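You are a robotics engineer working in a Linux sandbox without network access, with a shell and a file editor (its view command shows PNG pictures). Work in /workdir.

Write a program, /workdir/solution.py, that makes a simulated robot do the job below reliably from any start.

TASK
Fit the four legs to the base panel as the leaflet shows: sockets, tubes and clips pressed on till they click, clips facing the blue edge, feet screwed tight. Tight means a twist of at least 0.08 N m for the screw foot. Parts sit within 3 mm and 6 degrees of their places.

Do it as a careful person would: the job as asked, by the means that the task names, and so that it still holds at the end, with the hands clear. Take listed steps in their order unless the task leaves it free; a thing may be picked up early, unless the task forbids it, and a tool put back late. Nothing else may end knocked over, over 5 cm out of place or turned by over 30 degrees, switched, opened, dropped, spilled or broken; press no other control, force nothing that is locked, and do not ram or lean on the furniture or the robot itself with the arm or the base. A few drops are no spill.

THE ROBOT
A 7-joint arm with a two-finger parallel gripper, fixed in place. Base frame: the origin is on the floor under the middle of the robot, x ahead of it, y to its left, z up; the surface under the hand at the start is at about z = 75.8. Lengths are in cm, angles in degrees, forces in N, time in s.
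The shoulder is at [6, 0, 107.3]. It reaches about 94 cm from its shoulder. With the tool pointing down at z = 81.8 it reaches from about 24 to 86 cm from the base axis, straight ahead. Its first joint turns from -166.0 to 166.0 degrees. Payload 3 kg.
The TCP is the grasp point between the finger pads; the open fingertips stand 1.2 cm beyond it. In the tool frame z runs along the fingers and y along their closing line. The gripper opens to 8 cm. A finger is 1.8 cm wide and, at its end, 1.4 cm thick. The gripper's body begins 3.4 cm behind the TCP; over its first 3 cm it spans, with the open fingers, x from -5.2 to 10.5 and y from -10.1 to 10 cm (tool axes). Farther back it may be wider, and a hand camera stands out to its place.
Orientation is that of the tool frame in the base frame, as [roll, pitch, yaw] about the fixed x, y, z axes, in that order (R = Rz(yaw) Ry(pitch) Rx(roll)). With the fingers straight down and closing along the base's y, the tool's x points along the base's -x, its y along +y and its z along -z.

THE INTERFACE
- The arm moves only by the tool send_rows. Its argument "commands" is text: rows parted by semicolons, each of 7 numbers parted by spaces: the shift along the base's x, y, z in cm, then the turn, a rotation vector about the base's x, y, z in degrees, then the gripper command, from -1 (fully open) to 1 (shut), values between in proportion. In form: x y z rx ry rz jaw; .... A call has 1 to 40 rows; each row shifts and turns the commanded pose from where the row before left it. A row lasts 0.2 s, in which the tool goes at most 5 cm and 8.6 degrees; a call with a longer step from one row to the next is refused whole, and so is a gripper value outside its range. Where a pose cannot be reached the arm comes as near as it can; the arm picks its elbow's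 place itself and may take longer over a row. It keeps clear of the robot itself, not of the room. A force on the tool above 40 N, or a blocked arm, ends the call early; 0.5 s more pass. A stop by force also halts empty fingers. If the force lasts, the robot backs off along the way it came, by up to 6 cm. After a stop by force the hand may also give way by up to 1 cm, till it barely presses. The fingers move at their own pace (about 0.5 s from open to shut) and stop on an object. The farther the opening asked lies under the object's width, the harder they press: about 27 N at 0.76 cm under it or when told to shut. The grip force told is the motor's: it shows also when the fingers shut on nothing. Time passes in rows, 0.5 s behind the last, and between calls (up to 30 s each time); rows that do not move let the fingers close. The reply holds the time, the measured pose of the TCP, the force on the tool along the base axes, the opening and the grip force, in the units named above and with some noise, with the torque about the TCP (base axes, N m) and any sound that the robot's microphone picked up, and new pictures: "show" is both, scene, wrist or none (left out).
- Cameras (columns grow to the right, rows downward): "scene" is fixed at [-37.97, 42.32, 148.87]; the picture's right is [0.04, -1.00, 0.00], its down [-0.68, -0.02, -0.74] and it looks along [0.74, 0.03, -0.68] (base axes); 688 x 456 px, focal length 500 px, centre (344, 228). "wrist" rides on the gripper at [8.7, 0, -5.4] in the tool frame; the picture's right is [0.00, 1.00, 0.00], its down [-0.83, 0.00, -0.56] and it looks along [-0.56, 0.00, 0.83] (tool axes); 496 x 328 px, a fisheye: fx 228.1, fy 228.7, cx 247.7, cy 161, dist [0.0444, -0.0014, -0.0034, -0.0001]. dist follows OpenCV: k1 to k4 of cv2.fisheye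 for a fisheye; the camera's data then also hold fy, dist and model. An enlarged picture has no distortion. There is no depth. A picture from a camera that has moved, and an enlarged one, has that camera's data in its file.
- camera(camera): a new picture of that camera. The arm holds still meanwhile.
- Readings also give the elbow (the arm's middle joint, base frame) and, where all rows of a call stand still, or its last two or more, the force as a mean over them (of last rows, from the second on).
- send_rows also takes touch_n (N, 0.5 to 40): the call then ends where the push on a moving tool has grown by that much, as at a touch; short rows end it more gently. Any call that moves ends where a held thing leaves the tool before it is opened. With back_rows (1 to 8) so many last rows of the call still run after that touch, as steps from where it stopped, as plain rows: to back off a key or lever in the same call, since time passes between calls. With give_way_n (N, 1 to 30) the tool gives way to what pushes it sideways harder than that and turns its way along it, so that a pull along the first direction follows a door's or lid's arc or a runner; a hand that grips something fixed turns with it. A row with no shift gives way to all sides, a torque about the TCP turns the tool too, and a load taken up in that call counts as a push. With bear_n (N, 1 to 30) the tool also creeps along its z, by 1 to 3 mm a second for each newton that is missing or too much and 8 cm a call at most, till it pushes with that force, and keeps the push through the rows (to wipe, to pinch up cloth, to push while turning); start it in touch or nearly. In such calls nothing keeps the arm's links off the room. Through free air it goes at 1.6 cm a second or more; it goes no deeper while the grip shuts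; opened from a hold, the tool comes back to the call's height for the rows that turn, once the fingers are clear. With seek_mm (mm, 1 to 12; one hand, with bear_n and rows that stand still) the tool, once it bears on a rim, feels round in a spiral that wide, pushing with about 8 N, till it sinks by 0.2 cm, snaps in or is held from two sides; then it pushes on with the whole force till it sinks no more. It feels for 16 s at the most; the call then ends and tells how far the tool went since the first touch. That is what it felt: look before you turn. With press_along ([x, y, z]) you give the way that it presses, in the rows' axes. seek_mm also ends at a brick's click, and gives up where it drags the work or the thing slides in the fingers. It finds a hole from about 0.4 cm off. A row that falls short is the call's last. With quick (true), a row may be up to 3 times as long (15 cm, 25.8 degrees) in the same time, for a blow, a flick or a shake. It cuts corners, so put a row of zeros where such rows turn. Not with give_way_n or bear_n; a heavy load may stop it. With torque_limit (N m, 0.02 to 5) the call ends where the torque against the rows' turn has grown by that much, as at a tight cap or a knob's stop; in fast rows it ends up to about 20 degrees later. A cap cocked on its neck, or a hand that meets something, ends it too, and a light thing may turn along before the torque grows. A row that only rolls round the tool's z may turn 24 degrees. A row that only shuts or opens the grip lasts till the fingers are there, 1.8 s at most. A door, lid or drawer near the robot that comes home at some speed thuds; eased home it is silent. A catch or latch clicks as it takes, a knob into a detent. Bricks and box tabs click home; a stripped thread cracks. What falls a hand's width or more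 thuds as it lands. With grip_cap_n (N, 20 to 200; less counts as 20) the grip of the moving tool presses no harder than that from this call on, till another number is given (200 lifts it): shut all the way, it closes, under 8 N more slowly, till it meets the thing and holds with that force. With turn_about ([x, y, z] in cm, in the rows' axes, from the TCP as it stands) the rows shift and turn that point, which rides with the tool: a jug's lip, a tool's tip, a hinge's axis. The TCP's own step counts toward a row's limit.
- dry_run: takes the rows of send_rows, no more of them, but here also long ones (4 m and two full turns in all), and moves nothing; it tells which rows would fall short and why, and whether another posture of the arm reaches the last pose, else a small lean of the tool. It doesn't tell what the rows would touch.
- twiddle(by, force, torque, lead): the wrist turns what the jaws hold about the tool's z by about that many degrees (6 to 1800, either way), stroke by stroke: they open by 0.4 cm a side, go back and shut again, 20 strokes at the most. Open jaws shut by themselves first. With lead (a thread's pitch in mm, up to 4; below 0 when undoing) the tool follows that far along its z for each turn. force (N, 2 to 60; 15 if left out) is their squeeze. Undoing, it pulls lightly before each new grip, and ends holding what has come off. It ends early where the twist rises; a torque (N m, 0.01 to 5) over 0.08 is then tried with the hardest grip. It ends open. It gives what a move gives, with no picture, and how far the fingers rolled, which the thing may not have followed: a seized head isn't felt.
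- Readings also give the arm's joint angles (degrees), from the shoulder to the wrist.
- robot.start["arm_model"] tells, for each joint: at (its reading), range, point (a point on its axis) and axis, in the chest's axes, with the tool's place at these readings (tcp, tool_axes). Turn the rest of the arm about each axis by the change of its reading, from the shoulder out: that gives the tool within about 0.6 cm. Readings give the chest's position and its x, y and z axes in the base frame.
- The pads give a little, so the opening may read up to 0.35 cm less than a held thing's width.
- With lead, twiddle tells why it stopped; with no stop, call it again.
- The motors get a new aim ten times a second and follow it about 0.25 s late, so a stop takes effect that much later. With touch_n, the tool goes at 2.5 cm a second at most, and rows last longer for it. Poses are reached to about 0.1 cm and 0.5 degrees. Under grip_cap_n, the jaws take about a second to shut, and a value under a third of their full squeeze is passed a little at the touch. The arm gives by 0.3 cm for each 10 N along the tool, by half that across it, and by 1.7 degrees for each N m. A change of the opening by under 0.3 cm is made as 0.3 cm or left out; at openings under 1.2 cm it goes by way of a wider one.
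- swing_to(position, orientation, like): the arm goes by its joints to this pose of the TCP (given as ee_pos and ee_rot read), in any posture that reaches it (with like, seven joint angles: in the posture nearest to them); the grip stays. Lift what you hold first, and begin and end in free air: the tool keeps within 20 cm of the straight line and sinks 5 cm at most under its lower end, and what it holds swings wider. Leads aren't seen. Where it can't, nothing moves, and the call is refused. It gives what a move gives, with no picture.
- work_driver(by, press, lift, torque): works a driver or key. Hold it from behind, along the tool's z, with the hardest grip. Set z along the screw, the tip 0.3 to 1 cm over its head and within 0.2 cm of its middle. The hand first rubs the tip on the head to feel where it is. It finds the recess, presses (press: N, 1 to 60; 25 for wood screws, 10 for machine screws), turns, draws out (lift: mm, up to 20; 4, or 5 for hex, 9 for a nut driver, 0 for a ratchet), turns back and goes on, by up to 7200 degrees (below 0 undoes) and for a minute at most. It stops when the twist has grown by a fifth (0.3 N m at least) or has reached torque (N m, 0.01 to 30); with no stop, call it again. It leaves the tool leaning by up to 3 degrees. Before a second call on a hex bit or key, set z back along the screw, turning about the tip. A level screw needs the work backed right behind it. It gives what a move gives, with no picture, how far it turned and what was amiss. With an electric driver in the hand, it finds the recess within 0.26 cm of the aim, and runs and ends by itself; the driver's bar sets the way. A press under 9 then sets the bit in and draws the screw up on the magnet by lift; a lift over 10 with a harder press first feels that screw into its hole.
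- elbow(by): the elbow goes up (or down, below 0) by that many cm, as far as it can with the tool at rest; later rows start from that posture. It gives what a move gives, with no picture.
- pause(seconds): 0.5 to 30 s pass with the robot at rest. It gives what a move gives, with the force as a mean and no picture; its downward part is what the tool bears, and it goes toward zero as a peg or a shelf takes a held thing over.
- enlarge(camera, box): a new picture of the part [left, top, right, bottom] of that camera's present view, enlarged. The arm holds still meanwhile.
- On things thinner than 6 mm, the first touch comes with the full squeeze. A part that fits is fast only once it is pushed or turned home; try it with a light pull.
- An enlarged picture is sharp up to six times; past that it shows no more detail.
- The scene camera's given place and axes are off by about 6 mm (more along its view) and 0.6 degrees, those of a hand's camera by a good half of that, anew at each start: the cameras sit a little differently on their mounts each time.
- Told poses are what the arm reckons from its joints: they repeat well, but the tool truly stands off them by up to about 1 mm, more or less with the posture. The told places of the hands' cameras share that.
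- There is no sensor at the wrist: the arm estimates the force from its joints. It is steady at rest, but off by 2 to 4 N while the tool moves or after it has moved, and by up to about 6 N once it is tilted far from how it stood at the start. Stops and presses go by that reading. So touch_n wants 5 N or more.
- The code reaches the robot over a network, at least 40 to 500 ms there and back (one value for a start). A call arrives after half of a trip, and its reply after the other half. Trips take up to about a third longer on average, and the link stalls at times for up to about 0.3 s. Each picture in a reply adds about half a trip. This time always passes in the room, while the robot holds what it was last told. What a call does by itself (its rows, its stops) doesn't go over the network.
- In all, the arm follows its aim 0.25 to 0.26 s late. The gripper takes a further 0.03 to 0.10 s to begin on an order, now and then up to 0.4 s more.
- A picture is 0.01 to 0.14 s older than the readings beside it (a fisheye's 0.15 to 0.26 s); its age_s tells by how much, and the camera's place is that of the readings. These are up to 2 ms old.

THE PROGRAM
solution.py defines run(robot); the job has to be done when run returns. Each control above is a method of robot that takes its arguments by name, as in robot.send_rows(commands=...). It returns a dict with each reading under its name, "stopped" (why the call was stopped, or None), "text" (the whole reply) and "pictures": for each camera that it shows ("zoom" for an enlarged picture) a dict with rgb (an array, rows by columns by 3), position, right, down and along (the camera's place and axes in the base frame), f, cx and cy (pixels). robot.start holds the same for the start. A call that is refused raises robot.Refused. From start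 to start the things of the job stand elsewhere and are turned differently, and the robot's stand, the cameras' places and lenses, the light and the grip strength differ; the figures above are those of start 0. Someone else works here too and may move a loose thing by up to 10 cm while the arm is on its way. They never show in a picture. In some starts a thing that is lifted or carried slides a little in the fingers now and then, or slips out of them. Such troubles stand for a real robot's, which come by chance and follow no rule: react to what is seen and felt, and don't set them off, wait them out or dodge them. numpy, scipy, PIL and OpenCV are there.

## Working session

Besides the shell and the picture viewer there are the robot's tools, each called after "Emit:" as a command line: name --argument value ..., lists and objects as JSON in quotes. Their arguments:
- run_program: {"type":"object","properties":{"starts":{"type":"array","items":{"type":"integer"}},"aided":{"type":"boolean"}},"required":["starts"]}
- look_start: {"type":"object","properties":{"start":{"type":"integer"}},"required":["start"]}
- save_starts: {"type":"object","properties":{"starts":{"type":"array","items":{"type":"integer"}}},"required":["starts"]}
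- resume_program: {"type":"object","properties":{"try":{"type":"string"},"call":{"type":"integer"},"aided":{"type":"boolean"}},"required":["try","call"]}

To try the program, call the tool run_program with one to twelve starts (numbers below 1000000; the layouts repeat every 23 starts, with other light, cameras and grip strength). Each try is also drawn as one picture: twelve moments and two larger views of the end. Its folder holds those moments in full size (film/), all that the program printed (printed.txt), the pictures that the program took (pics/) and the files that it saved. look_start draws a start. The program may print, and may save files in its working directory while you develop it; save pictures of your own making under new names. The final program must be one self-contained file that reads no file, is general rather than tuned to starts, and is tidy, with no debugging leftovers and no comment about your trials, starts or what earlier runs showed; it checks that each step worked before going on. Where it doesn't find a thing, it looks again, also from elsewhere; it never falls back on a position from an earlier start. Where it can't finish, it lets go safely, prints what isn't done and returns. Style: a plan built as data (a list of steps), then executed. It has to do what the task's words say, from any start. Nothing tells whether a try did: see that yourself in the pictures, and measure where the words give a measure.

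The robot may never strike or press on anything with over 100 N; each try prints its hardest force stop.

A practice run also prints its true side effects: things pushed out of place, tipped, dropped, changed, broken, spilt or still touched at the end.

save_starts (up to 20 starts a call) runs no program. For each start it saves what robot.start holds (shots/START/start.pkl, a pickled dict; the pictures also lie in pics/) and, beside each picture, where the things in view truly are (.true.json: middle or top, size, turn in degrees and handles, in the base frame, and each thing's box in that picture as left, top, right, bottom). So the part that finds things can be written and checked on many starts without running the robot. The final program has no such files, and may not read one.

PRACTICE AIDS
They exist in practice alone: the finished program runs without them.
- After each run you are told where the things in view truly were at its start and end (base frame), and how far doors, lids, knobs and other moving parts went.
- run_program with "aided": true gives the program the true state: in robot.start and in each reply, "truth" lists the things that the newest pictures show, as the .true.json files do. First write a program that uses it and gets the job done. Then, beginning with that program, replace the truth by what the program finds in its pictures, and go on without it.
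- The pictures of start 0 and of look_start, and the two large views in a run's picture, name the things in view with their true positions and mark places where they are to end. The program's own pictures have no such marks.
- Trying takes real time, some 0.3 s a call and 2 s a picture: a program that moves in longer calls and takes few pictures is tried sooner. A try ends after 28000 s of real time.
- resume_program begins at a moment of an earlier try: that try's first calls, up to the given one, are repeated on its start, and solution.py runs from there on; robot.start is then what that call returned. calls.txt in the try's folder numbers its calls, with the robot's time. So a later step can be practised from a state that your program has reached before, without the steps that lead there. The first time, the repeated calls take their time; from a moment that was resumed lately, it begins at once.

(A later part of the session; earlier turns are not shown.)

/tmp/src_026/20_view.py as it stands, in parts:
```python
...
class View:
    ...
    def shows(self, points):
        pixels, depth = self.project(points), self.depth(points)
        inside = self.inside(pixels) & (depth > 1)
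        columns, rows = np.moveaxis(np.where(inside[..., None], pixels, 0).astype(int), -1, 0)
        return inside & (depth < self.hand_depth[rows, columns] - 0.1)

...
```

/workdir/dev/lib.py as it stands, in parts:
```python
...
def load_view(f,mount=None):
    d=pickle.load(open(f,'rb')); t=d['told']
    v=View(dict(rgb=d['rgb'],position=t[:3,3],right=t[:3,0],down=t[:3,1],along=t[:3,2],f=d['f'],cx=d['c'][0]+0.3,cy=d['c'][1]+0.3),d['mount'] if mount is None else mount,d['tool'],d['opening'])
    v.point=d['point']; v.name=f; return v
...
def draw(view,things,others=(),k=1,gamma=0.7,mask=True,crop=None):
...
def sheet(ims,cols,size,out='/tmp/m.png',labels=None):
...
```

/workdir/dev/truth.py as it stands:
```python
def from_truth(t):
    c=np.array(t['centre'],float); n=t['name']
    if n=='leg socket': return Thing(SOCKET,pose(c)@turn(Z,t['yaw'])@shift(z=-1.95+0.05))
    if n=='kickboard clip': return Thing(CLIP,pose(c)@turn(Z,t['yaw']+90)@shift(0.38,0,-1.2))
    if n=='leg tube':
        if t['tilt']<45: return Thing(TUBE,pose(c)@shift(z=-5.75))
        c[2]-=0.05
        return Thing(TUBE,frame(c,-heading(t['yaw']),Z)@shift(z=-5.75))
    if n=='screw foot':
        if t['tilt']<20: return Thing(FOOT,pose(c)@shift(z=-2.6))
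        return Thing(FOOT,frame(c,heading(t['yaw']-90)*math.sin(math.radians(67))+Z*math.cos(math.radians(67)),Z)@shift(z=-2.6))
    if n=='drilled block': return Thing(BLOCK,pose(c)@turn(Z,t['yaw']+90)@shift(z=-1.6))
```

```bash
cd /workdir; sed -n 330,600p src/70_job.py; cat dev/dbg.py
```

```text
        return [part for part in self.loose(*SEATS) if gap_to([part], column) < 1.2]

    def clear_away(self, part, point):
        """Gets a part out of the way; tells whether it could be moved."""
        if way := self.way_aside(part, point):
            self.move(way)
        return bool(way) or self.nudge(part)

    def fetch(self, goal):
        """Takes a part in a grip with which it can be brought to a goal."""
        bench, shape = self.bench, goal.shape
        for _ in range(10):
            in_the_way = self.lying_on(goal)
            strays = [part for part in in_the_way if part.shape is not shape or part is not in_the_way[0]]
            if strays and self.clear_away(strays[0], goal.middle):
                continue
            fixtures = [thing for thing in bench.things if thing not in in_the_way]
            finals = self.planner.fitting_grips(goal, fixtures, SEATS[shape].rise)
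            parts = [part for part in in_the_way if part.shape is shape] or sorted(self.loose(shape), key=lambda part: (
                part.failures, not part.ends_known, np.linalg.norm(part.middle - goal.middle)))
            if not parts:
                raise DeadEnd(f"no {shape.name} is to be seen")
            plans = []
            for part in parts:
                if shape in MARKS and not part.ends_known and not plans:
                    self.find_ends(part)
                if (shape not in MARKS or part.ends_known) and not self.is_pinned(part, bench.things):
                    plans += itertools.islice(self.planner.picks(part, finals, bench.things), 1)
            if plans:
                plan = min(plans, key=lambda plan: plan.cost + 3 * plan.part.failures)
                plan.part.failures += 1
                return self.take(plan)
            if not any(self.prepare(part, finals) for part in parts) and not any(map(self.nudge, parts)):
                break
        raise DeadEnd(f"no {shape.name} can be gripped")

    # ------------------------------------------------------------ fitting

    def aim(self, goal, host):
        """Looks at the held part and at its host; gives the tool's pose for home."""
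        arm, target = self.arm, goal.pose
        middle = apply(arm.pose, arm.load.middle)
        view = arm.picture(middle if goal.shape is TUBE else middle - 1.2 * Z, FRAMING[goal.shape])
        held = self.see_load(view)
        if goal.shape in MARKS and held.failures < 3 and end_vote(held, 2 * goal.shape.middle[2], view, []) < -0.3:
            arm.load.ends_known = False
            raise Trouble(f"the {goal.shape.name} seems to be upside down")
        mouth = apply(host.pose, host.shape.middle + host.shape.bounds.half[2] * Z)
        if view.shows(mouth):
            seen = fit(host, [view], [held], (0.12, 0.12, 0.02, 0.2, 0.2, 0.3), pose(mouth), (0.2, 0.1, 0.05))
            if seen.score > 0.3:
                target = moved(target, (apply(seen.pose @ inverse(host.pose), mouth) - mouth) * [1, 1, 0])
        return aligned(target, held) @ inverse(arm.load.pose)

    def insert(self, goal, host):
        """Lowers the held part into its seat and, but for a foot, presses it till it clicks."""
        arm, seat = self.arm, SEATS[goal.shape]
        for count in range(3):
            home = self.aim(goal, host)
            hand = Body(arm.chain, arm.opening + 0.6)
            if hand.hand_gap(self.bench.things, between(home, moved(home, seat.rise * Z))) < -0.25:
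                raise Trouble(f"the {goal.shape.name} has slid too far in the fingers")
            arm.settle_at(moved(home, (seat.rise - 0.6) * Z))
            arm.sounds.clear()
            unloaded = arm.force[2]
            arm.feel_along(moved(home, (seat.entered - 0.4) * Z), 0.3)
            if count and arm.pose[2, 3] - home[2, 3] > seat.entered:
                arm.seek()
                arm.feel_along(moved(arm.pose, (home[2, 3] + seat.entered - 0.4 - arm.pose[2, 3]) * Z), 0.3)
            entered = arm.pose[2, 3] - home[2, 3] < seat.entered
            if entered and (goal.shape is FOOT or arm.press(home[2, 3] - 0.7, unloaded, 30)):
                return
            self.lift(home[2, 3] + seat.rise - arm.pose[2, 3])
        if entered and goal.shape is CLIP:
            arm.load.pose = arm.load.pose @ turned_over(CLIP)
            raise Trouble("the clip does not click; it may be upside down")
        raise Trouble(f"the {goal.shape.name} does not go home")

    def confirm(self, part):
        """Gives a seated part as it is seen, if need be from elsewhere; None if it is not there."""
        view = self.arm.picture(part.middle, FRAMING[part.shape])
        for turned in (0, 120, 240):
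            if turned:
                eyes = eyes_over(part.middle, 22, (15, 30, 45), 30, bearing(view.eye - part.middle) + np.arange(60, 181, 30))
                view = self.arm.look(part.middle, FRAMING[part.shape], eyes, self.bench.things) or view
            seen = fit(part, [view], self.bench.besides(part), (0.2, 0.2, 0.1, 1.5, 1.5, 8))
            turned_by = np.linalg.norm(difference(part.pose, aligned(seen.pose, part))[1])
            if seen.score > CONVINCING and np.linalg.norm(seen.middle - part.middle) < 0.45 and turned_by < 4.5:
                return seen
        return None

    def press_again(self, part):
        """Takes hold of a seated part and presses it down once more."""
        arm, grips = self.arm, [grip for grip in GRIPS[part.shape] if grip.for_fitting]
        if plan := next(self.planner.plans([part], grips, self.bench.things), None):
            arm.open_to(plan.opening)
            arm.come_to(plan.joints, between(plan.tool, plan.path[0], 3), self.bench.things)
            if arm.feel_along(plan.tool):
                arm.close_on(plan.grip.width)
                arm.sounds.clear()
                arm.press(plan.tool[2, 3] - 0.5, arm.force[2], 27)
                arm.release(plan.opening)
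            self.withdraw()

    def straighten(self, part, seen):
        top = part.shape.middle + part.shape.bounds.half[2] * Z
        if np.linalg.norm((apply(seen.pose, top) - apply(part.pose, top))[:2]) > LEANING:
            self.press_again(part)

    def give_up(self, part, leg):
        """Counts a part as loose again."""
        part.fitted = False
        del self.legs[leg][part.shape]
        raise Trouble(f"the {part.shape.name} is not in its seat")

    def fit_part(self, shape, leg):
        goal, seat, parts = self.bench.seat_of(shape, leg), SEATS[shape], self.legs[leg]
        if shape not in parts:
            self.fetch(goal)
            plan = self.carry_over([goal], seat.rise)
            self.insert(goal, parts.get(seat.host) or Thing(HOLES, self.bench.panel.pose @ pose(LEG_PLACES[leg])))
            part = parts[shape] = self.let_go(plan.opening)
            part.pose, part.fitted = aligned(goal.pose, part), True
            if shape is FOOT:
                part.pose = moved(part.pose, THREAD_LENGTH * Z)
            self.withdraw()
        seen = self.confirm(parts[shape]) or self.give_up(parts[shape], leg)
        if shape is TUBE:
            self.straighten(parts[shape], seen)

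    def turn_home(self):
        """Turns the foot between the fingers; tells whether it got tight."""
        for _ in range(3):
            reply = self.arm.call("twiddle", by=720, force=15, torque=TIGHT, lead=THREAD_PITCH)
            tight = "rose to the torque" in reply["text"]
            if tight or reply["stopped"]:
                return tight
        return False

    def screw_tight(self, leg):
        if FOOT not in self.legs[leg]:
            self.fit_part(FOOT, leg)
        arm, foot, goal = self.arm, self.legs[leg][FOOT], self.bench.seat_of(FOOT, leg)
        if arm.has_popped:
            self.press_again(self.legs[leg][TUBE])
        upright = [grip for grip in GRIPS[FOOT] if grip.kind == (0, 0)]
        plans = list(itertools.islice(self.planner.plans([foot], upright, self.bench.things), 12))
        if not plans:
            raise Trouble("the foot is out of reach")
        plan = min(plans, key=lambda plan: plan.cost + abs(plan.joints[6] - arm.joints[6]) / 90 + (plan.joints[6] / 90) ** 2)
        self.planner.tried.append(plan.tool)
        arm.open_to(7.0)
        arm.come_to(plan.joints, between(plan.tool, plan.path[0], 3), self.bench.things)
        seen = self.confirm(foot) or self.give_up(foot, leg)
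        tool = moved(plan.tool, seen.middle - foot.middle)
        arm.come_to(plan.joints, between(tool, tool @ shift(z=-APPROACH), 3), self.bench.things)
        if not arm.feel_along(tool):
            raise Trouble("something is in the fingers' way")
        arm.settle_at(tool)
        tight = self.turn_home()
        foot.pose = moved(foot.pose, max(arm.pose[2, 3] - tool[2, 3], goal.middle[2] - foot.middle[2]) * Z)
        arm.open_to(7.0)
        self.withdraw()
        seen = self.confirm(foot)
        if not tight:
            self.press_again(self.legs[leg][TUBE])
            raise Trouble("the foot does not get tight; its tube may have been turning with it")
        if not seen or seen.middle[2] - goal.middle[2] > 0.25:
            raise Trouble("the foot has not come down")
        self.straighten(foot, seen)

    # ------------------------------------------------------------ after trouble

    def free_hand(self):
        arm = self.arm
        if arm.load:
            self.lift(2.0)
            self.set_down(*self.stages(replace(arm.load, pose=arm.pose @ arm.load.pose)))
        elif self.last_place is not None:
            if arm.opening < 0.5:
                self.last_place = arm.pose[:3, 3]
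            if arm.body().gap(self.bench.things, arm.joints) < 1.5:
                arm.open_to(max(arm.opening + 1.0, 4 * (1 - arm.jaw)))
                self.withdraw()
        arm.open_to(8)

    def recover(self):
        """Frees the hand and looks at the place where it last worked."""
        self.free_hand()
        if self.last_place is not None:
            self.look_around(self.last_place)

    def park(self):
        point = apply(self.bench.panel.pose, (-3, 0, 0))
        self.arm.open_to(8)
        if not self.arm.look(point, 26, eyes_over(point, 42), self.bench.things):
            self.lift(2 * APPROACH)

    def stand_down(self):
        """Leaves the work undone, with nothing in the hand."""
        arm = self.arm
        with suppress(*SETBACKS):
            self.free_hand()
        with suppress(*SETBACKS):
            if arm.load:
                arm.feel_along(moved(arm.pose, (TABLE_Z - arm.pose[2, 3]) * Z))
                self.let_go(arm.opening + 1.5)
                self.withdraw()
            if self.bench:
                self.park()


# ---------------------------------------------------------------- the plan

@dataclass(frozen=True)
class Step:
    name: str
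    action: Callable
    arguments: tuple = ()
    tries: int = 12


LEG_NAMES = ("rear left", "rear right", "front left", "front right")
FRONT_LEGS = (2, 3)


def build_plan():
    steps = [Step("find the panel", Job.find_panel), Step("survey the table", Job.survey)]
    for shape, legs in ((SOCKET, range(4)), (TUBE, range(4)), (CLIP, FRONT_LEGS)):
        steps += [Step(f"press on the {LEG_NAMES[leg]} {shape.name}", Job.fit_part, (shape, leg)) for leg in legs]
    for leg in range(4):
        steps += [Step(f"put in the {LEG_NAMES[leg]} foot", Job.fit_part, (FOOT, leg)),
                  Step(f"screw the {LEG_NAMES[leg]} foot tight", Job.screw_tight, (leg,))]
    return steps + [Step("take the hand away", Job.park)]


def carry_out(job, step):
    job.planner.tried.clear()
    used = 0
    while used < step.tries:
        try:
            if used:
                job.recover()
            step.action(job, *step.arguments)
            return True
        except SETBACKS as trouble:
            print(f"{step.name}: {trouble}")
            used += getattr(trouble, "weight", 1)
    return False


def run(robot):
    job, steps = Job(robot), build_plan()
    for index, step in enumerate(steps):
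        if not carry_out(job, step):
            job.stand_down()
            print("Not done:", "; ".join(step.name for step in steps[index:]))
            return
    print("All four legs are fitted.")
# ---- development aids
import pickle, time, builtins, traceback
np.set_printoptions(precision=2, suppress=True, linewidth=200)
_log=open('log.txt','w'); _t0=time.time(); _S=dict(n=0,truth=None)
def log(*a): builtins.print(*[('%.2f'%x if isinstance(x,float) else x) for x in a],file=_log,flush=True)
def print(*a):
    builtins.print(*a); log('!!',*a)
    import sys
    if sys.exc_info()[0] and not issubclass(sys.exc_info()[0],Trouble): log('!! EXC',traceback.format_exc())
_call=Arm.call
def _c(self,name,**a):
    _S['n']+=1
    try: return _call(self,name,**a)
    finally:
        r=self.reply
        extra=[t.split('; the commanded')[0] for t in r['text'].split('\n') if not t.startswith(('clock','ee_','force:','ft_','gripper_w','grip_f','joint a','elbow','chest','joints allow','mean f','stops so','truth'))]
        log('   ',_S['n'],name[:5],r['clock'],r['ee_pos'],r['ee_rot'],'F',self.force.round(1).tolist(),'w',r['gripper_width'],'q',self.joints.round().astype(int).tolist() if name=='swing_to' else '',('dq %.1f'%np.abs(self.joints-a['like']).max()) if 'like' in a else '',{k:v for k,v in a.items() if k not in('commands','like','position','orientation')} or '','|'.join(extra)[:400])
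Arm.call=_c
_pic=Arm.picture
def _p(self,point,radius):
    rob=self.robot
    class Spy:
        start=rob.start
        def enlarge(s,**k):
            r=rob.enlarge(**k); _S['truth']=r.get('truth'); return r
    self.robot=Spy()
    try: v=_pic(self,point,radius)
    finally: self.robot=rob
    _S['n']+=1; v.n=_S['n']; job=_S.get('job')
    pickle.dump(dict(rgb=v.rgb,told=v.told,f=v.focal,c=v.centre,tool=v.tool,opening=v.opening,mount=self.mount,point=point,truth=_S['truth'],load=self.load and (self.load.shape.name,self.load.pose),things=job and job.bench and [(t.shape.name,t.pose,t.fitted) for t in job.bench.things]),open('v%04d.pkl'%v.n,'wb'))
    log('   ',v.n,'picture',np.round(point,1),radius)
    return v
Arm.picture=_p
def _tr(t):
    l=[x for x in _S['truth'] or [] if t.shape.name in x['name']]
    if not l: return ''
    x=min(l,key=lambda x:np.linalg.norm(x['centre']-t.middle)); return 'TRUE-est %s yaw %s tilt %s'%(np.array(x['centre'])-t.middle,x['yaw'],x['tilt'])
def _d(a,b):
    m=inverse(a)@b; return '%s %s'%(m[:3,3],np.degrees(Rotation.from_matrix(m[:3,:3]).as_rotvec()).round(1))
def _wrap(name,before=None,after=None):
    f=getattr(Job,name)
    def g(self,*a,**k):
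        _S['job']=self; keep=before(self,*a) if before else None
        r=f(self,*a,**k)
        if after: after(self,r,keep,*a)
        return r
    setattr(Job,name,g)
def _stock(s): log('stock',[s.bench.missing(x) for x in COUNTS],' '.join('%s%.2f'%(t.shape.name[0],t.score) for t in s.bench.things if not t.fitted),'T',time.time()-_t0)
_wrap('fit_part',lambda s,shape,leg:log('==',shape.name,leg,'T',time.time()-_t0))
_wrap('screw_tight',lambda s,leg:log('== screw',leg))
_wrap('survey',after=lambda s,r,k:(log('mount',s.arm.mount[:3,3]),_stock(s)))
_wrap('look_around',after=lambda s,r,k,p:_stock(s))
_wrap('straighten',lambda s,p,seen:_S['n'],lambda s,r,k,p,seen:k!=_S['n'] and log('STRAIGHTENED'))
_wrap('recover',lambda s:log('recover'))
_wrap('take',lambda s,p:log('take',p.part.shape.name,p.part.middle,p.grip.kind,'cost',float(p.cost),'open',float(p.opening),'path',len(p.path)),lambda s,r,k,p:log('took w',s.arm.opening))
_wrap('set_down',lambda s,st,*a:log('set_down',st[0].middle,len(st)))
_wrap('see_again',lambda s,p,v:p.middle,lambda s,r,k,p,v:log('see_again',v.n,p.middle-k,'score',float(match(p,[v],s.bench.besides(p))),_tr(p)))
_wrap('see_load',lambda s,v:s.arm.load.pose,lambda s,r,k,v:log('see_load',v.n,'score',float(r.score),'tcp moved',_d(np.eye(4),s.arm.load.pose@inverse(k)),_tr(r)))
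_wrap('aim',after=lambda s,r,k,g,h:log('aim offset',((r@s.arm.load.pose)[:3,3]-g.pose[:3,3])[:2]))
_wrap('confirm',after=lambda s,r,k,p:log('confirm',_S['n'],*(('score',float(r.score),'off',r.middle-p.middle,_d(aligned(p.pose,r),r.pose).split('] ')[1]) if r else ('FAILED',)),_tr(p).replace('est','goal')))
_route=Router.route
def _r(self,a,b,m,n):
    r=_route(self,a,b,m,n)
    if n: log('route',m,None if r is None else len(r))
    return r
Router.route=_r
_bc=end_vote
def end_vote(t,z,v,o):
    r=_bc(t,z,v,o); log('vote',t.shape.name,v.n,z,r,'up %.1f'%t.pose[2,2],_tr(t)); return r
_wrap('nudge',after=lambda s,r,k,p:log('NUDGE',p.shape.name,p.middle,r))
_run=run
def run(robot):
    try: _run(robot)
    except Exception: log(traceback.format_exc()); raise
    finally:
        import resource; log('END T',time.time()-_t0,'calls',_S['n'],'cpu',time.process_time(),'MB',resource.getrusage(0).ru_maxrss//1024)
```

```bash
cd /workdir; cat dev/lib.py; grep -v '^    ' runs/031_start56/log.txt | sed -n 1,200p | cut -c1-200 | tail -90
```

```text
import glob, pickle, json, sys, time, os
exec(''.join(open(f).read()+'\n\n' for f in sorted(glob.glob('/workdir/src/*.py'))))
np.set_printoptions(precision=2, suppress=True, linewidth=200)
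exec(open('/workdir/dev/truth.py').read())
def start_of(n): return pickle.load(open(f'/workdir/shots/{n}/start.pkl','rb'))
def truth_of(n):
    out=[]
    for c in ('scene','wrist'):
        d=json.load(open(f'/workdir/shots/{n}/pics/000_{c}.true.json'))
        for t in (d if isinstance(d,list) else d.get('things',d)):
            if not any(o['name']==t['name'] and np.linalg.norm(np.subtract(o['centre'],t['centre']))<0.5 for o in out): out.append(t)
    return out
def load_view(f,mount=None):
    d=pickle.load(open(f,'rb')); t=d['told']
    v=View(dict(rgb=d['rgb'],position=t[:3,3],right=t[:3,0],down=t[:3,1],along=t[:3,2],f=d['f'],cx=d['c'][0]+0.3,cy=d['c'][1]+0.3),d['mount'] if mount is None else mount,d['tool'],d['opening'])
    v.point=d['point']; v.name=f; return v
def survey_of(n,run='011'):
    d=f'/workdir/runs/{run}_start{n}'; cal=pickle.load(open(d+'/cal.pkl','rb'))
    return cal,[load_view(f,cal['mount']) for f in sorted(glob.glob(d+'/v*.pkl'))]
def draw(view,things,others=(),k=1,gamma=0.7,mask=True,crop=None):
    im=(255*(view.rgb/255.)**gamma).astype(np.uint8); im=cv2.resize(im,None,fx=k,fy=k,interpolation=cv2.INTER_CUBIC)
    if mask:
        cs,_=cv2.findContours(np.isinf(view.hand_depth).astype(np.uint8),cv2.RETR_LIST,cv2.CHAIN_APPROX_NONE); cv2.drawContours(im,[(c*k).astype(int) for c in cs],-1,(0,120,255),1)
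    for t in things:
        tr=Trace(t,view,[o for o in others if o is not t],0.15)
        if len(tr.points):
            for p,s,c in zip((view.project(tr.points)+.5)*k-.5,tr.support(),tr.contour):
                cv2.circle(im,tuple(int(x) for x in np.round(p*8)),10,((0,255,0) if c else (0,255,255)) if s>0.4 else ((255,0,0) if c else (255,0,255)),-1,cv2.LINE_AA,3)
    if crop is not None:
        c=view.project(crop[0])*k; h=int(crop[1]*view.focal/view.depth(crop[0])*k); im=cv2.getRectSubPix(im,(2*h,2*h),(float(c[0]),float(c[1])))
    return im
def sheet(ims,cols,size,out='/tmp/m.png',labels=None):
    o=[]
    for i,a in enumerate(ims):
        s=size/max(a.shape[:2]); a=cv2.resize(a,None,fx=s,fy=s,interpolation=cv2.INTER_AREA if s<1 else cv2.INTER_LINEAR)
        b=np.zeros((size,size,3),np.uint8); a=a[:size,:size]; b[:a.shape[0],:a.shape[1]]=a
        if labels: cv2.putText(b,str(labels[i]),(4,14),0,0.45,(255,255,0),1,cv2.LINE_AA)
        o.append(b)
    while len(o)%cols: o.append(o[0]*0)
    cv2.imwrite(out,np.vstack([np.hstack(o[i:i+cols]) for i in range(0,len(o),cols)])[...,::-1])
SH={s.name:s for s in (SOCKET,TUBE,CLIP,FOOT,BLOCK,PANEL,WALLS,LEAFLET)}
def layout_of(n): return [Thing(SH[a],p,fitted=a in('panel','walls')) for a,p in pickle.load(open(f'/workdir/dev/layout{n}.pkl','rb'))]
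def topmap(things,shoulder,k=5,extra=()):
    P=things[0].pose; im=np.full((95*k,134*k,3),200,np.uint8)
    px=lambda p:(lambda q:np.stack([(67-q[...,1])*k,(60-q[...,0])*k],-1))(apply(inverse(P),p))
    col=dict(socket=(90,90,90),tube=(0,0,0),clip=(255,255,255),foot=(0,0,120),block=(200,140,60),panel=(220,160,80),leaflet=(150,200,150))
    cv2.rectangle(im,(2*k,6*k),(132*k,81*k),(0,0,0),1)
    for t in things:
        if t.shape is WALLS: continue
        for p in px(apply(t.pose,t.shape.skin)): cv2.circle(im,tuple(int(x) for x in p),1,col[t.shape.name],-1)
    for r in (80,85,90): cv2.circle(im,tuple(int(x) for x in px(shoulder)),r*k,(255,0,0),1)
    for pts,c in extra:
        for p in px(pts): cv2.circle(im,tuple(int(x) for x in p),1,c,-1)
    return im
SH['holes']=HOLES
def things_at(f):
    d=pickle.load(open(f,'rb')); return [Thing(SH[a],p,fitted=k) for a,p,k in d['things'] if a in SH]
def P6(p,r): return pose(p,Rotation.from_euler('xyz',r,degrees=True).as_matrix())
def held_at(f):
    d=pickle.load(open(f,'rb')); return Thing(SH[d['load'][0]],d['tool']@d['load'][1])
def dd(a,b):
    m=inverse(a)@b; return np.append(m[:3,3],np.degrees(Rotation.from_matrix(m[:3,:3]).as_rotvec()))
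== socket 2 T 363.82
take socket [26.4  62.92 75.96] (0, 0, 0) cost 0.20 open 6.10 path 2
see_again 109 [-0.01  0.02 -0.04] score 0.83 
took w 4.10
see_load 118 score 0.79 tcp moved [-0.    0.    0.03] [-0.1 -0.5  0.1] 
aim offset [-0.02 -0.04]
confirm 133 score 0.79 off [ 0.04  0.02 -0.05] [ 0.6 -0.5 -0.1] 
== socket 3 T 405.90
take socket [55.65  6.98 76.01] (0, 0, 0) cost 0.20 open 6.10 path 2
see_again 138 [-0.03 -0.03 -0.05] score 0.79 
took w 4.10
see_load 147 score 0.80 tcp moved [ 0.02 -0.01  0.02] [ 0.  -0.5  0. ] 
aim offset [-0.04 -0.06]
confirm 161 score 0.80 off [ 0.08  0.04 -0.02] [ 0.  -0.7 -0.1] 
== tube 0 T 443.12
see_again 165 [ 0.04 -0.02  0.  ] score 0.78 
vote tube 165 0.00 0.60 up -0.0 
see_again 169 [-0.07 -0.03  0.01] score 0.85 
vote tube 169 11.50 1.00 up 0.0 
take tube [31.25 57.79 75.58] (4.0, 78, 0) cost 5.14 open 5.10 path 2
see_again 173 [-0.01  0.03 -0.01] score 0.86 
took w 3.01
see_load 184 score 0.66 tcp moved [ 0.05 -0.01 -0.04] [ 0.  -1.2  0.2] 
vote tube 184 11.50 1.00 up 1.0 
aim offset [ 0.04 -0.06]
confirm 201 score 0.72 off [ 0.03 -0.07  0.04] [ 0.1 -0.2  0. ] 
== tube 1 T 502.75
see_again 207 [ 0.06  0.   -0.01] score 0.82 
vote tube 207 0.00 0.60 up -0.0 
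see_again 211 [-0.03 -0.08 -0.01] score 0.84 
vote tube 211 11.50 1.00 up 0.0 
take tube [69.86 20.56 75.59] (10.2, 90, 0) cost 2.89 open 5.10 path 2
see_again 215 [ 0.02  0.02 -0.  ] score 0.86 
took w 3.04
see_load 226 score 0.66 tcp moved [0.1  0.01 0.01] [-0.   0.2 -0.2] 
vote tube 226 11.50 1.00 up 1.0 
aim offset [-0.03  0.01]
confirm 241 score 0.81 off [-0.03  0.02  0.04] [-0.1 -0.3  0. ] 
== tube 2 T 570.00
see_again 248 [-0.08  0.04  0.01] score 0.84 
vote tube 248 11.50 1.00 up -0.0 
take tube [34.5  75.85 75.59] (10.2, 78, 0) cost 3.38 open 5.10 path 2
see_again 252 [ 0.   -0.06  0.01] score 0.84 
took w 3.07
see_load 261 score 0.66 tcp moved [ 0.11 -0.01 -0.12] [-0.  -0.4 -0.4] 
vote tube 261 11.50 1.00 up 1.0 
aim offset [-0.02 -0.04]
see_load 275 score 0.66 tcp moved [ 0.04  0.03 -0.06] [ 0.  -0.3  0.3] 
vote tube 275 11.50 1.00 up 1.0 
aim offset [ 0.01 -0.05]
see_load 301 score 0.65 tcp moved [ 0.12 -0.02 -0.06] [-0.   0.2 -0.6] 
vote tube 301 11.50 1.00 up 1.0 
aim offset [ 0.   -0.02]
!! press on the front left tube: the tube does not go home
recover
set_down [45.23 38.22 77.35] 126
!! press on the front left tube: there is no way to set the part down
recover
set_down [45.23 38.22 77.35] 126
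!! press on the front left tube: there is no way to set the part down
recover
set_down [45.23 38.22 77.35] 126
!! press on the front left tube: there is no way to set the part down
recover
set_down [45.23 38.22 77.35] 126
!! press on the front left tube: there is no way to set the part down
recover
set_down [45.23 38.22 77.35] 126
!! press on the front left tube: there is no way to set the part down
recover
set_down [45.23 38.22 77.35] 126
!! press on the front left tube: there is no way to set the part down
recover
set_down [45.23 38.22 77.35] 126
!! press on the front left tube: there is no way to set the part down
recover
set_down [45.23 38.22 77.35] 126
!! press on the front left tube: there is no way to set the part down
recover
set_down [45.23 38.22 77.35] 126
!! press on the front left tube: there is no way to set the part down
recover
set_down [45.23 38.22 77.35] 126
!! press on the front left tube: there is no way to set the part down
recover
set_down [45.23 38.22 77.35] 126
!! press on the front left tube: there is no way to set the part down
set_down [45.23 38.22 77.35] 126
!! Not done: press on the front left tube; press on the front right tube; press on the front left clip; press on the front right clip; put in the rear left foot; screw the rear left foot tight; put in
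END T 800.53 calls 356 cpu 114.61 MB 303
```

```bash
cd /workdir; sed -n 1,75p runs/031_start20/log.txt | cut -c1-220; ls runs/031_start20 | head -30; ls runs
```

```text
    1 swing 3.60 [30.27, 43.26, 101.34] [179.8, -24.1, -149.7] F [0.9, 1.3, 0.6] w 8.00 q [59, 7, -3, 116, 11, 79, 22] dq 3.2  
    2 send_ 4.50 [30.27, 43.26, 101.34] [179.9, -24.1, -149.8] F [0.8, 1.2, 0.5] w 8.00 q    
    3 picture [25.3 40.4 75.8] 22
    4 swing 7.50 [12.19, 48.61, 92.3] [-179.9, -24.3, -29.7] F [1.4, 0.8, 1.9] w 8.00 q [87, 9, 2, 130, -26, 56, -44] dq 3.4  
    5 send_ 8.40 [12.23, 48.6, 92.3] [-179.9, -24.2, -30.0] F [1.5, 0.9, 1.4] w 8.00 q    
    6 picture [17.2 45.7 75.8] 14
    7 swing 11.10 [24.24, 38.74, 91.88] [177.2, -10.4, -132.4] F [-0.2, 0.8, -0.3] w 8.00 q [71, -1, -8, 144, 7, 47, 10] dq 8.1  
    8 swing 13.30 [34.25, 26.61, 92.35] [-179.9, -24.1, 119.8] F [0.3, 0.5, -1.1] w 8.00 q [40, -12, -2, 158, 40, 38, 65] dq 1.1  
    9 send_ 14.20 [34.23, 26.64, 92.33] [180.0, -24.0, 120.1] F [0.3, 0.4, -1.2] w 8.00 q    
    10 picture [31.4 31.6 75.8] 14
    11 swing 18.30 [34.31, 32.97, 95.58] [166.8, 11.7, -107.9] F [-1.0, -0.5, 1.0] w 8.00 q [46, -10, -1, 150, 28, 39, -49] dq 0.7  
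    12 swing 21.80 [33.2, 39.61, 99.22] [-168.7, -1.6, 24.8] F [-0.6, -0.7, 0.1] w 8.00 q [57, -8, -3, 142, 14, 40, -162] dq 2.8  
    13 send_ 22.70 [33.2, 39.6, 99.22] [-168.7, -1.6, 24.7] F [-0.6, -0.7, 0.2] w 8.00 q    
    14 picture [27.8 42.2 75.8] 22
    15 swing 25.50 [44.56, 25.56, 100.66] [179.6, -6.9, -16.7] F [-1.2, 0.9, 2.6] w 8.00 q [36, -11, -1, 143, -8, 45, -122] dq 0.2  
    16 swing 27.30 [50.82, 7.81, 103.36] [-179.8, -24.2, -60.0] F [-0.4, 1.2, 0.2] w 8.00 q [16, -15, 1, 144, -31, 50, -84] dq 0.4  
    17 send_ 28.20 [50.85, 7.86, 103.35] [180.0, -24.3, -59.9] F [-0.5, 1.0, -0.1] w 8.00 q    
    18 picture [53.7  2.9 75.8] 24.00
    19 swing 30.70 [34.52, 24.11, 103.35] [180.0, -24.5, -59.9] F [0.1, -0.8, 2.6] w 8.00 q [49, -23, 2, 148, -25, 66, -58] dq 0.2  
    20 send_ 31.60 [34.59, 24.09, 103.33] [179.9, -24.4, -59.9] F [0.0, -0.8, 2.3] w 8.00 q    
    21 picture [37.4 19.2 75.8] 24.00
    22 swing 34.20 [16.13, 38.29, 103.31] [179.8, -24.1, -30.0] F [-0.1, -1.4, 2.4] w 8.00 q [81, -18, 4, 143, -23, 67, -55] dq 2.6  
    23 send_ 35.10 [16.18, 38.28, 103.32] [179.8, -24.1, -30.1] F [-0.2, -1.3, 2.4] w 8.00 q    
    24 picture [21.2 35.4 75.8] 24.00
    25 swing 37.90 [-0.76, 51.59, 103.34] [179.9, -24.1, 0.0] F [-1.2, 1.8, 1.6] w 8.00 q [97, 1, 8, 123, -26, 65, -62] dq 8.7  
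    26 send_ 39.60 [-0.88, 51.62, 103.34] [179.8, -24.2, 0.0] F [-1.4, 1.7, 1.6] w 8.00 q    
    27 picture [ 4.9 51.7 75.8] 24.00
    28 swing 41.90 [-16.37, 64.98, 103.26] [179.9, -24.0, 30.0] F [-0.9, 1.3, 0.6] w 8.00 q [114, 25, 1, 91, -27, 64, -83] dq 3.4  
    29 send_ 42.80 [-16.36, 65.01, 103.28] [-179.9, -24.0, 29.8] F [-0.5, 0.8, 1.2] w 8.00 q    
    30 picture [-11.4  67.9  75.8] 24.00
    31 swing 45.60 [5.52, 79.96, 103.31] [180.0, -24.2, 60.1] F [-1.8, 1.2, 1.6] w 8.00 q [93, 38, 0, 75, -17, 47, -138] dq 2.4  
    32 send_ 46.50 [5.5, 79.95, 103.32] [-180.0, -24.3, 60.1] F [-1.8, 1.2, 1.5] w 8.00 q    
    33 picture [ 8.4 84.9 75.8] 24.00
    34 swing 49.00 [21.09, 64.34, 103.29] [-180.0, -24.1, 60.1] F [-2.5, 1.5, 2.4] w 8.00 q [76, 12, 1, 116, -15, 29, -151] dq 2.4  
    35 send_ 49.90 [21.08, 64.38, 103.27] [179.9, -24.0, 60.1] F [-2.6, 1.9, 2.3] w 8.00 q    
    36 picture [24.  69.3 75.8] 24.00
    37 swing 52.10 [34.58, 50.94, 103.34] [-179.9, -24.1, 29.9] F [-1.8, 0.9, -0.3] w 8.00 q [69, 1, -7, 130, -25, 31, -129] dq 6.8  
    38 send_ 53.00 [34.57, 50.96, 103.35] [-180.0, -24.1, 30.1] F [-2.4, 1.0, -0.4] w 8.00 q    
    39 picture [39.5 53.8 75.8] 24.00
    40 swing 56.10 [50.08, 35.51, 103.34] [-180.0, -24.3, 30.0] F [-0.3, 1.7, 1.2] w 8.00 q [40, -3, -1, 136, -10, 23, -163] dq 1.5  
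    41 send_ 57.80 [50.13, 35.39, 103.35] [-180.0, -24.3, 29.9] F [-0.2, 1.8, 1.2] w 8.00 q    
    42 picture [55.1 38.3 75.8] 24.00
    43 swing 60.10 [68.57, 16.52, 103.07] [-166.7, -15.8, -5.5] F [0.0, 0.4, 2.0] w 8.00 q [13, 11, 1, 116, 13, 34, -172] dq 0.3  
    44 send_ 61.00 [68.62, 16.6, 103.13] [-166.8, -15.9, -5.4] F [0.2, 0.2, 1.6] w 8.00 q    
    45 picture [70.7 22.7 75.8] 24.00
    46 swing 93.20 [54.22, -7.18, 95.97] [-172.5, -10.9, -33.2] F [-0.2, 1.0, 2.8] w 8.00 q [-7, -5, -2, 147, 5, 25, -160] dq 1.7  
    47 send_ 94.10 [54.25, -7.16, 95.97] [-172.6, -10.9, -33.1] F [-0.2, 1.0, 2.8] w 8.00 q    
    48 picture [56.5 -5.6 75.8] 18.67
    49 swing 98.30 [43.8, 12.85, 95.37] [179.9, -24.1, -89.9] F [0.3, 0.5, 1.9] w 8.00 q [24, -9, 2, 147, -26, 56, -46] dq 1.9  
    50 send_ 99.20 [43.79, 12.84, 95.36] [179.9, -24.2, -89.9] F [0.2, 0.6, 2.0] w 8.00 q    
    51 picture [43.8  7.1 75.8] 18.67
    52 swing 101.60 [31.0, 25.6, 95.34] [-180.0, -24.2, -89.9] F [0.5, -0.8, 0.9] w 8.00 q [53, -11, 0, 148, -16, 63, -28] dq 1.0  
    53 send_ 102.50 [31.05, 25.57, 95.32] [179.9, -24.1, -89.9] F [0.4, -1.0, 1.0] w 8.00 q    
    54 picture [31.1 19.9 75.8] 18.67
    55 swing 105.00 [15.48, 37.6, 95.32] [179.8, -24.3, -60.2] F [-1.3, -1.4, 2.9] w 8.00 q [80, -6, 2, 143, -16, 64, -28] dq 1.5  
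    56 send_ 105.90 [15.52, 37.58, 95.32] [179.8, -24.2, -60.2] F [-1.4, -1.4, 2.9] w 8.00 q    
    57 picture [18.3 32.6 75.8] 18.67
    58 swing 108.10 [0.56, 48.18, 95.32] [179.9, -24.2, -30.1] F [-1.4, 1.0, 2.2] w 8.00 q [99, 7, 3, 126, -20, 65, -36] dq 3.8  
    59 send_ 109.00 [0.67, 48.15, 95.31] [179.9, -24.2, -30.0] F [-1.1, 1.3, 1.4] w 8.00 q    
    60 picture [ 5.6 45.3 75.8] 18.67
    61 swing 111.30 [-12.89, 58.0, 95.28] [179.9, -24.2, 0.1] F [-1.4, -0.6, 1.4] w 8.00 q [113, 24, 1, 104, -25, 65, -53] dq 3.4  
    62 send_ 112.20 [-12.85, 58.0, 95.3] [-180.0, -24.1, 0.0] F [-1.4, -0.6, 1.3] w 8.00 q    
    63 picture [-7.1 58.  75.8] 18.67
    64 swing 112.20 [-12.85, 58.0, 95.3] [-180.0, -24.1, 0.0] F [-1.4, -0.6, 1.3] w 8.00 q [113, 23, 1, 104, -25, 65, -53] dq 29.7  
    65 send_ 117.30 [-20.81, 65.45, 95.46] [179.8, -23.7, 20.2] F [-2.1, 1.5, 1.1] w 8.00 q    stopped in row 19: the arm was blocked (arm near the robot's body)
    66 send_ 118.60 [-20.93, 65.51, 95.43] [179.7, -23.7, 20.2] F [-1.3, 1.3, 1.4] w 8.00 q    
!! survey the table: the hand ran into something
recover
    67 send_ 119.50 [-20.92, 65.51, 95.44] [179.8, -23.7, 20.2] F [-1.3, 1.2, 1.4] w 8.00 q    
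    68 swing 121.80 [8.78, 63.15, 102.01] [-179.9, -24.8, -6.6] F [-1.2, 1.1, -0.2] w 8.00 q [87, 20, 8, 100, -29, 68, -66] dq 1.7  
    69 swing 124.00 [31.26, 47.59, 106.21] [179.9, -25.1, -34.0] F [-0.2, -0.1, -0.7] w 8.00 q [70, 2, -1, 117, -26, 69, -65] dq 5.7  
    70 swing 126.30 [47.36, 30.24, 104.77] [-179.7, -24.7, -62.3] F [-0.7, 0.9, 0.3] w 8.00 q [56, -1, -12, 123, -26, 67, -61] dq 14.2  
    71 swing 128.50 [53.77, 8.72, 103.33] [179.8, -24.1, -89.7] F [-0.3, -0.7, 0.5] w 8.00 q [20, -4, -2, 129, -26, 65, -59] dq 2.3  
    72 send_ 130.10 [53.75, 8.63, 103.35] [179.9, -24.1, -89.7] F [-0.5, -0.5, 0.5] w 8.00 q    
    73 picture [53.7  2.9 75.8] 24.00
calls.txt
film
film.png
log.txt
pics
printed.txt
solution.py
v0003.pkl
v0006.pkl
v0010.pkl
v0014.pkl
v0018.pkl
v0021.pkl
v0024.pkl
v0027.pkl
v0030.pkl
v0033.pkl
v0036.pkl
v0039.pkl
v0042.pkl
v0045.pkl
v0048.pkl
v0051.pkl
v0054.pkl
v0057.pkl
v0060.pkl
v0063.pkl
v0073.pkl
v0076.pkl
v0079.pkl
002_start0
003_start0
005_start0
006_start0
007_start0
008_start0
009_start1
010_start1
011_start0
011_start11
011_start13
011_start14
011_start16
011_start4
011_start5
011_start7
011_start8
011_start9
012_start1
012_start10
012_start12
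012_start15
012_start17
012_start18
012_start19
012_start2
012_start3
012_start6
013_start1
013_start11
014_start23
014_start27
014_start28
014_start30
014_start34
014_start36
015_start28
016_start34
017_start34
018_start34
019_start34
020_start34
021_start25
021_start26
021_start29
021_start31
021_start32
021_start33
021_start42
022_start35
022_start37
022_start38
022_start39
022_start40
022_start41
022_start50
024_start37
025_start37
026_start46
026_start47
026_start48
026_start49
026_start51
026_start52
026_start53
028_start52
029_start52
030_start52
031_start20
031_start21
031_start22
031_start24
031_start54
031_start55
031_start56
```

```bash
cd /workdir; grep -v '^    ' runs/031_start20/log.txt | cut -c1-160 | head -40; grep -n "picture" runs/031_start20/log.txt | head -70 | awk '{printf "%s %s %s %s; ", $2,$4,$5,$6} END {print ""}'
cat > /tmp/a.py <<'E'
exec(open('/workdir/dev/lib.py').read())
d='/workdir/runs/031_start20/'
vs=[load_view(d+'v%04d.pkl'%n) for n in (3,6,10,14,18,21,24,27,30,57,60)]
p=np.array([6.5,39.3,77])
ims=[];lab=[]
for v in vs:
    if v.shows(p[None])[0]:
        ims.append(draw(v,[],k=2,crop=(p,8))); lab.append(v.name[-8:-4])
sheet(ims,4,300,labels=lab)
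E
python /tmp/a.py
```

```text
!! survey the table: the hand ran into something
recover
!! survey the table: the hand ran into something
recover
mount [ 0.24  0.32 -0.09]
stock [0, 0, 0, 1, 0] l0.90 b0.80 b0.76 t0.87 t0.87 t0.84 f0.81 f0.81 t0.77 f0.77 c0.77 c0.75 s0.61 s0.61 s0.61 s0.59 T 633.12
== socket 0 T 633.12
take socket [35.25 65.06 75.97] (0, 0, 0) cost 0.20 open 6.10 path 2
see_again 230 [ 0.01  0.05 -0.03] score 0.82 
took w 4.10
see_load 239 score 0.73 tcp moved [-0.06 -0.03 -0.01] [ 0.2 -0.4 -0.3] 
aim offset [0.03 0.02]
confirm 259 score 0.77 off [ 0.05  0.03 -0.01] [0.  0.  0.1] 
== socket 1 T 684.53
take socket [41.18 20.8  76.  ] (0, 0, 0) cost 0.24 open 6.10 path 2
see_again 263 [ 0.07 -0.02 -0.04] score 0.75 
took w 4.10
see_load 273 score 0.74 tcp moved [-0.14 -0.04 -0.04] [-0.4 -0.1 -0.1] 
aim offset [0.03 0.02]
confirm 288 score 0.76 off [ 0.08 -0.02 -0.  ] [-0.5  0.1  0.2] 
== socket 2 T 727.88
take socket [48.85 48.65 75.97] (0, 0, 0) cost 0.30 open 6.10 path 2
see_again 292 [ 0.07 -0.01 -0.02] score 0.79 
took w 4.10
see_load 302 score 0.73 tcp moved [-0.03 -0.    0.02] [-0.4 -0.3  0.2] 
aim offset [0.01 0.01]
confirm 317 score 0.76 off [0.04 0.03 0.  ] [-0.4  0.1 -0. ] 
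== socket 3 T 772.67
take socket [ 1.42 49.83 75.99] (0, 0, 0) cost 1.26 open 5.30 path 2
see_again 321 [ 0.01  0.06 -0.05] score 0.81 
took w 4.10
see_load 331 score 0.71 tcp moved [ 0.01 -0.02 -0.01] [ 0.3 -0.  -0.4] 
aim offset [ 0.03 -0.04]
confirm 345 score 0.78 off [ 0.03 -0.03  0.04] [ 0.7  0.1 -0.1] 
== tube 0 T 817.22
see_again 349 [-0.03 -0.06 -0.01] score 0.80 
vote tube 349 0.00 -1.00 up -0.0 
take tube [22.46 69.7  75.55] (7.0, 90, 0) cost 3.90 open 4.30 path 2
see_again 354 [ 0.07  0.04 -0.  ] score 0.86 
took w 3.02
3 [25.3 40.4 75.8]; 6 [17.2 45.7 75.8]; 10 [31.4 31.6 75.8]; 14 [27.8 42.2 75.8]; 18 [53.7 2.9 75.8]; 21 [37.4 19.2 75.8]; 24 [21.2 35.4 75.8]; 27 [ 4.9 51.7; 30 [-11.4 67.9 75.8]; 33 [ 8.4 84.9; 36 [24. 69.3 75.8]; 39 [39.5 53.8 75.8]; 42 [55.1 38.3 75.8]; 45 [70.7 22.7 75.8]; 48 [56.5 -5.6 75.8]; 51 [43.8 7.1 75.8]; 54 [31.1 19.9 75.8]; 57 [18.3 32.6 75.8]; 60 [ 5.6 45.3; 63 [-7.1 58. 75.8]; 73 [53.7 2.9 75.8]; 76 [37.4 19.2 75.8]; 79 [21.2 35.4 75.8]; 82 [ 4.9 51.7; 85 [-11.4 67.9 75.8]; 88 [ 8.4 84.9; 91 [24. 69.3 75.8]; 94 [39.5 53.8 75.8]; 97 [55.1 38.3 75.8]; 100 [70.7 22.7 75.8]; 103 [56.5 -5.6 75.8]; 106 [43.8 7.1 75.8]; 109 [31.1 19.9 75.8]; 112 [18.3 32.6 75.8]; 115 [ 5.6 45.3; 118 [-7.1 58. 75.8]; 128 [53.7 2.9 75.8]; 131 [37.4 19.2 75.8]; 134 [21.2 35.4 75.8]; 137 [ 4.9 51.7; 140 [-11.4 67.9 75.8]; 143 [ 8.4 84.9; 146 [24. 69.3 75.8]; 149 [39.5 53.8 75.8]; 152 [55.1 38.3 75.8]; 155 [70.7 22.7 75.8]; 158 [56.5 -5.6 75.8]; 161 [43.8 7.1 75.8]; 164 [31.1 19.9 75.8]; 167 [18.3 32.6 75.8]; 170 [ 5.6 45.3; 173 [-7.1 58. 75.8]; 177 [-19.9 70.7 75.8]; 180 [-7.2 83.5 75.8]; 183 [ 5.6 70.7; 186 [18.3 58. 75.8]; 189 [31.1 45.3 75.8]; 192 [43.8 32.6 75.8]; 195 [56.5 19.9 75.8]; 198 [69.3 7.2 75.8]; 201 [82. 19.9 75.8]; 205 [69.2 32.6 75.8]; 209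 [56.5 45.3 75.8]; 213 [43.8 58. 75.8]; 218 [31. 70.8 75.8]; 222 [18.3 83.5 75.8]; 226 [ 5.6 96.2; 230 [35.2 65.1 76.; 239 [23.4 58.9 77.7]; 259 [23.4 58.9 76.7]; 
```

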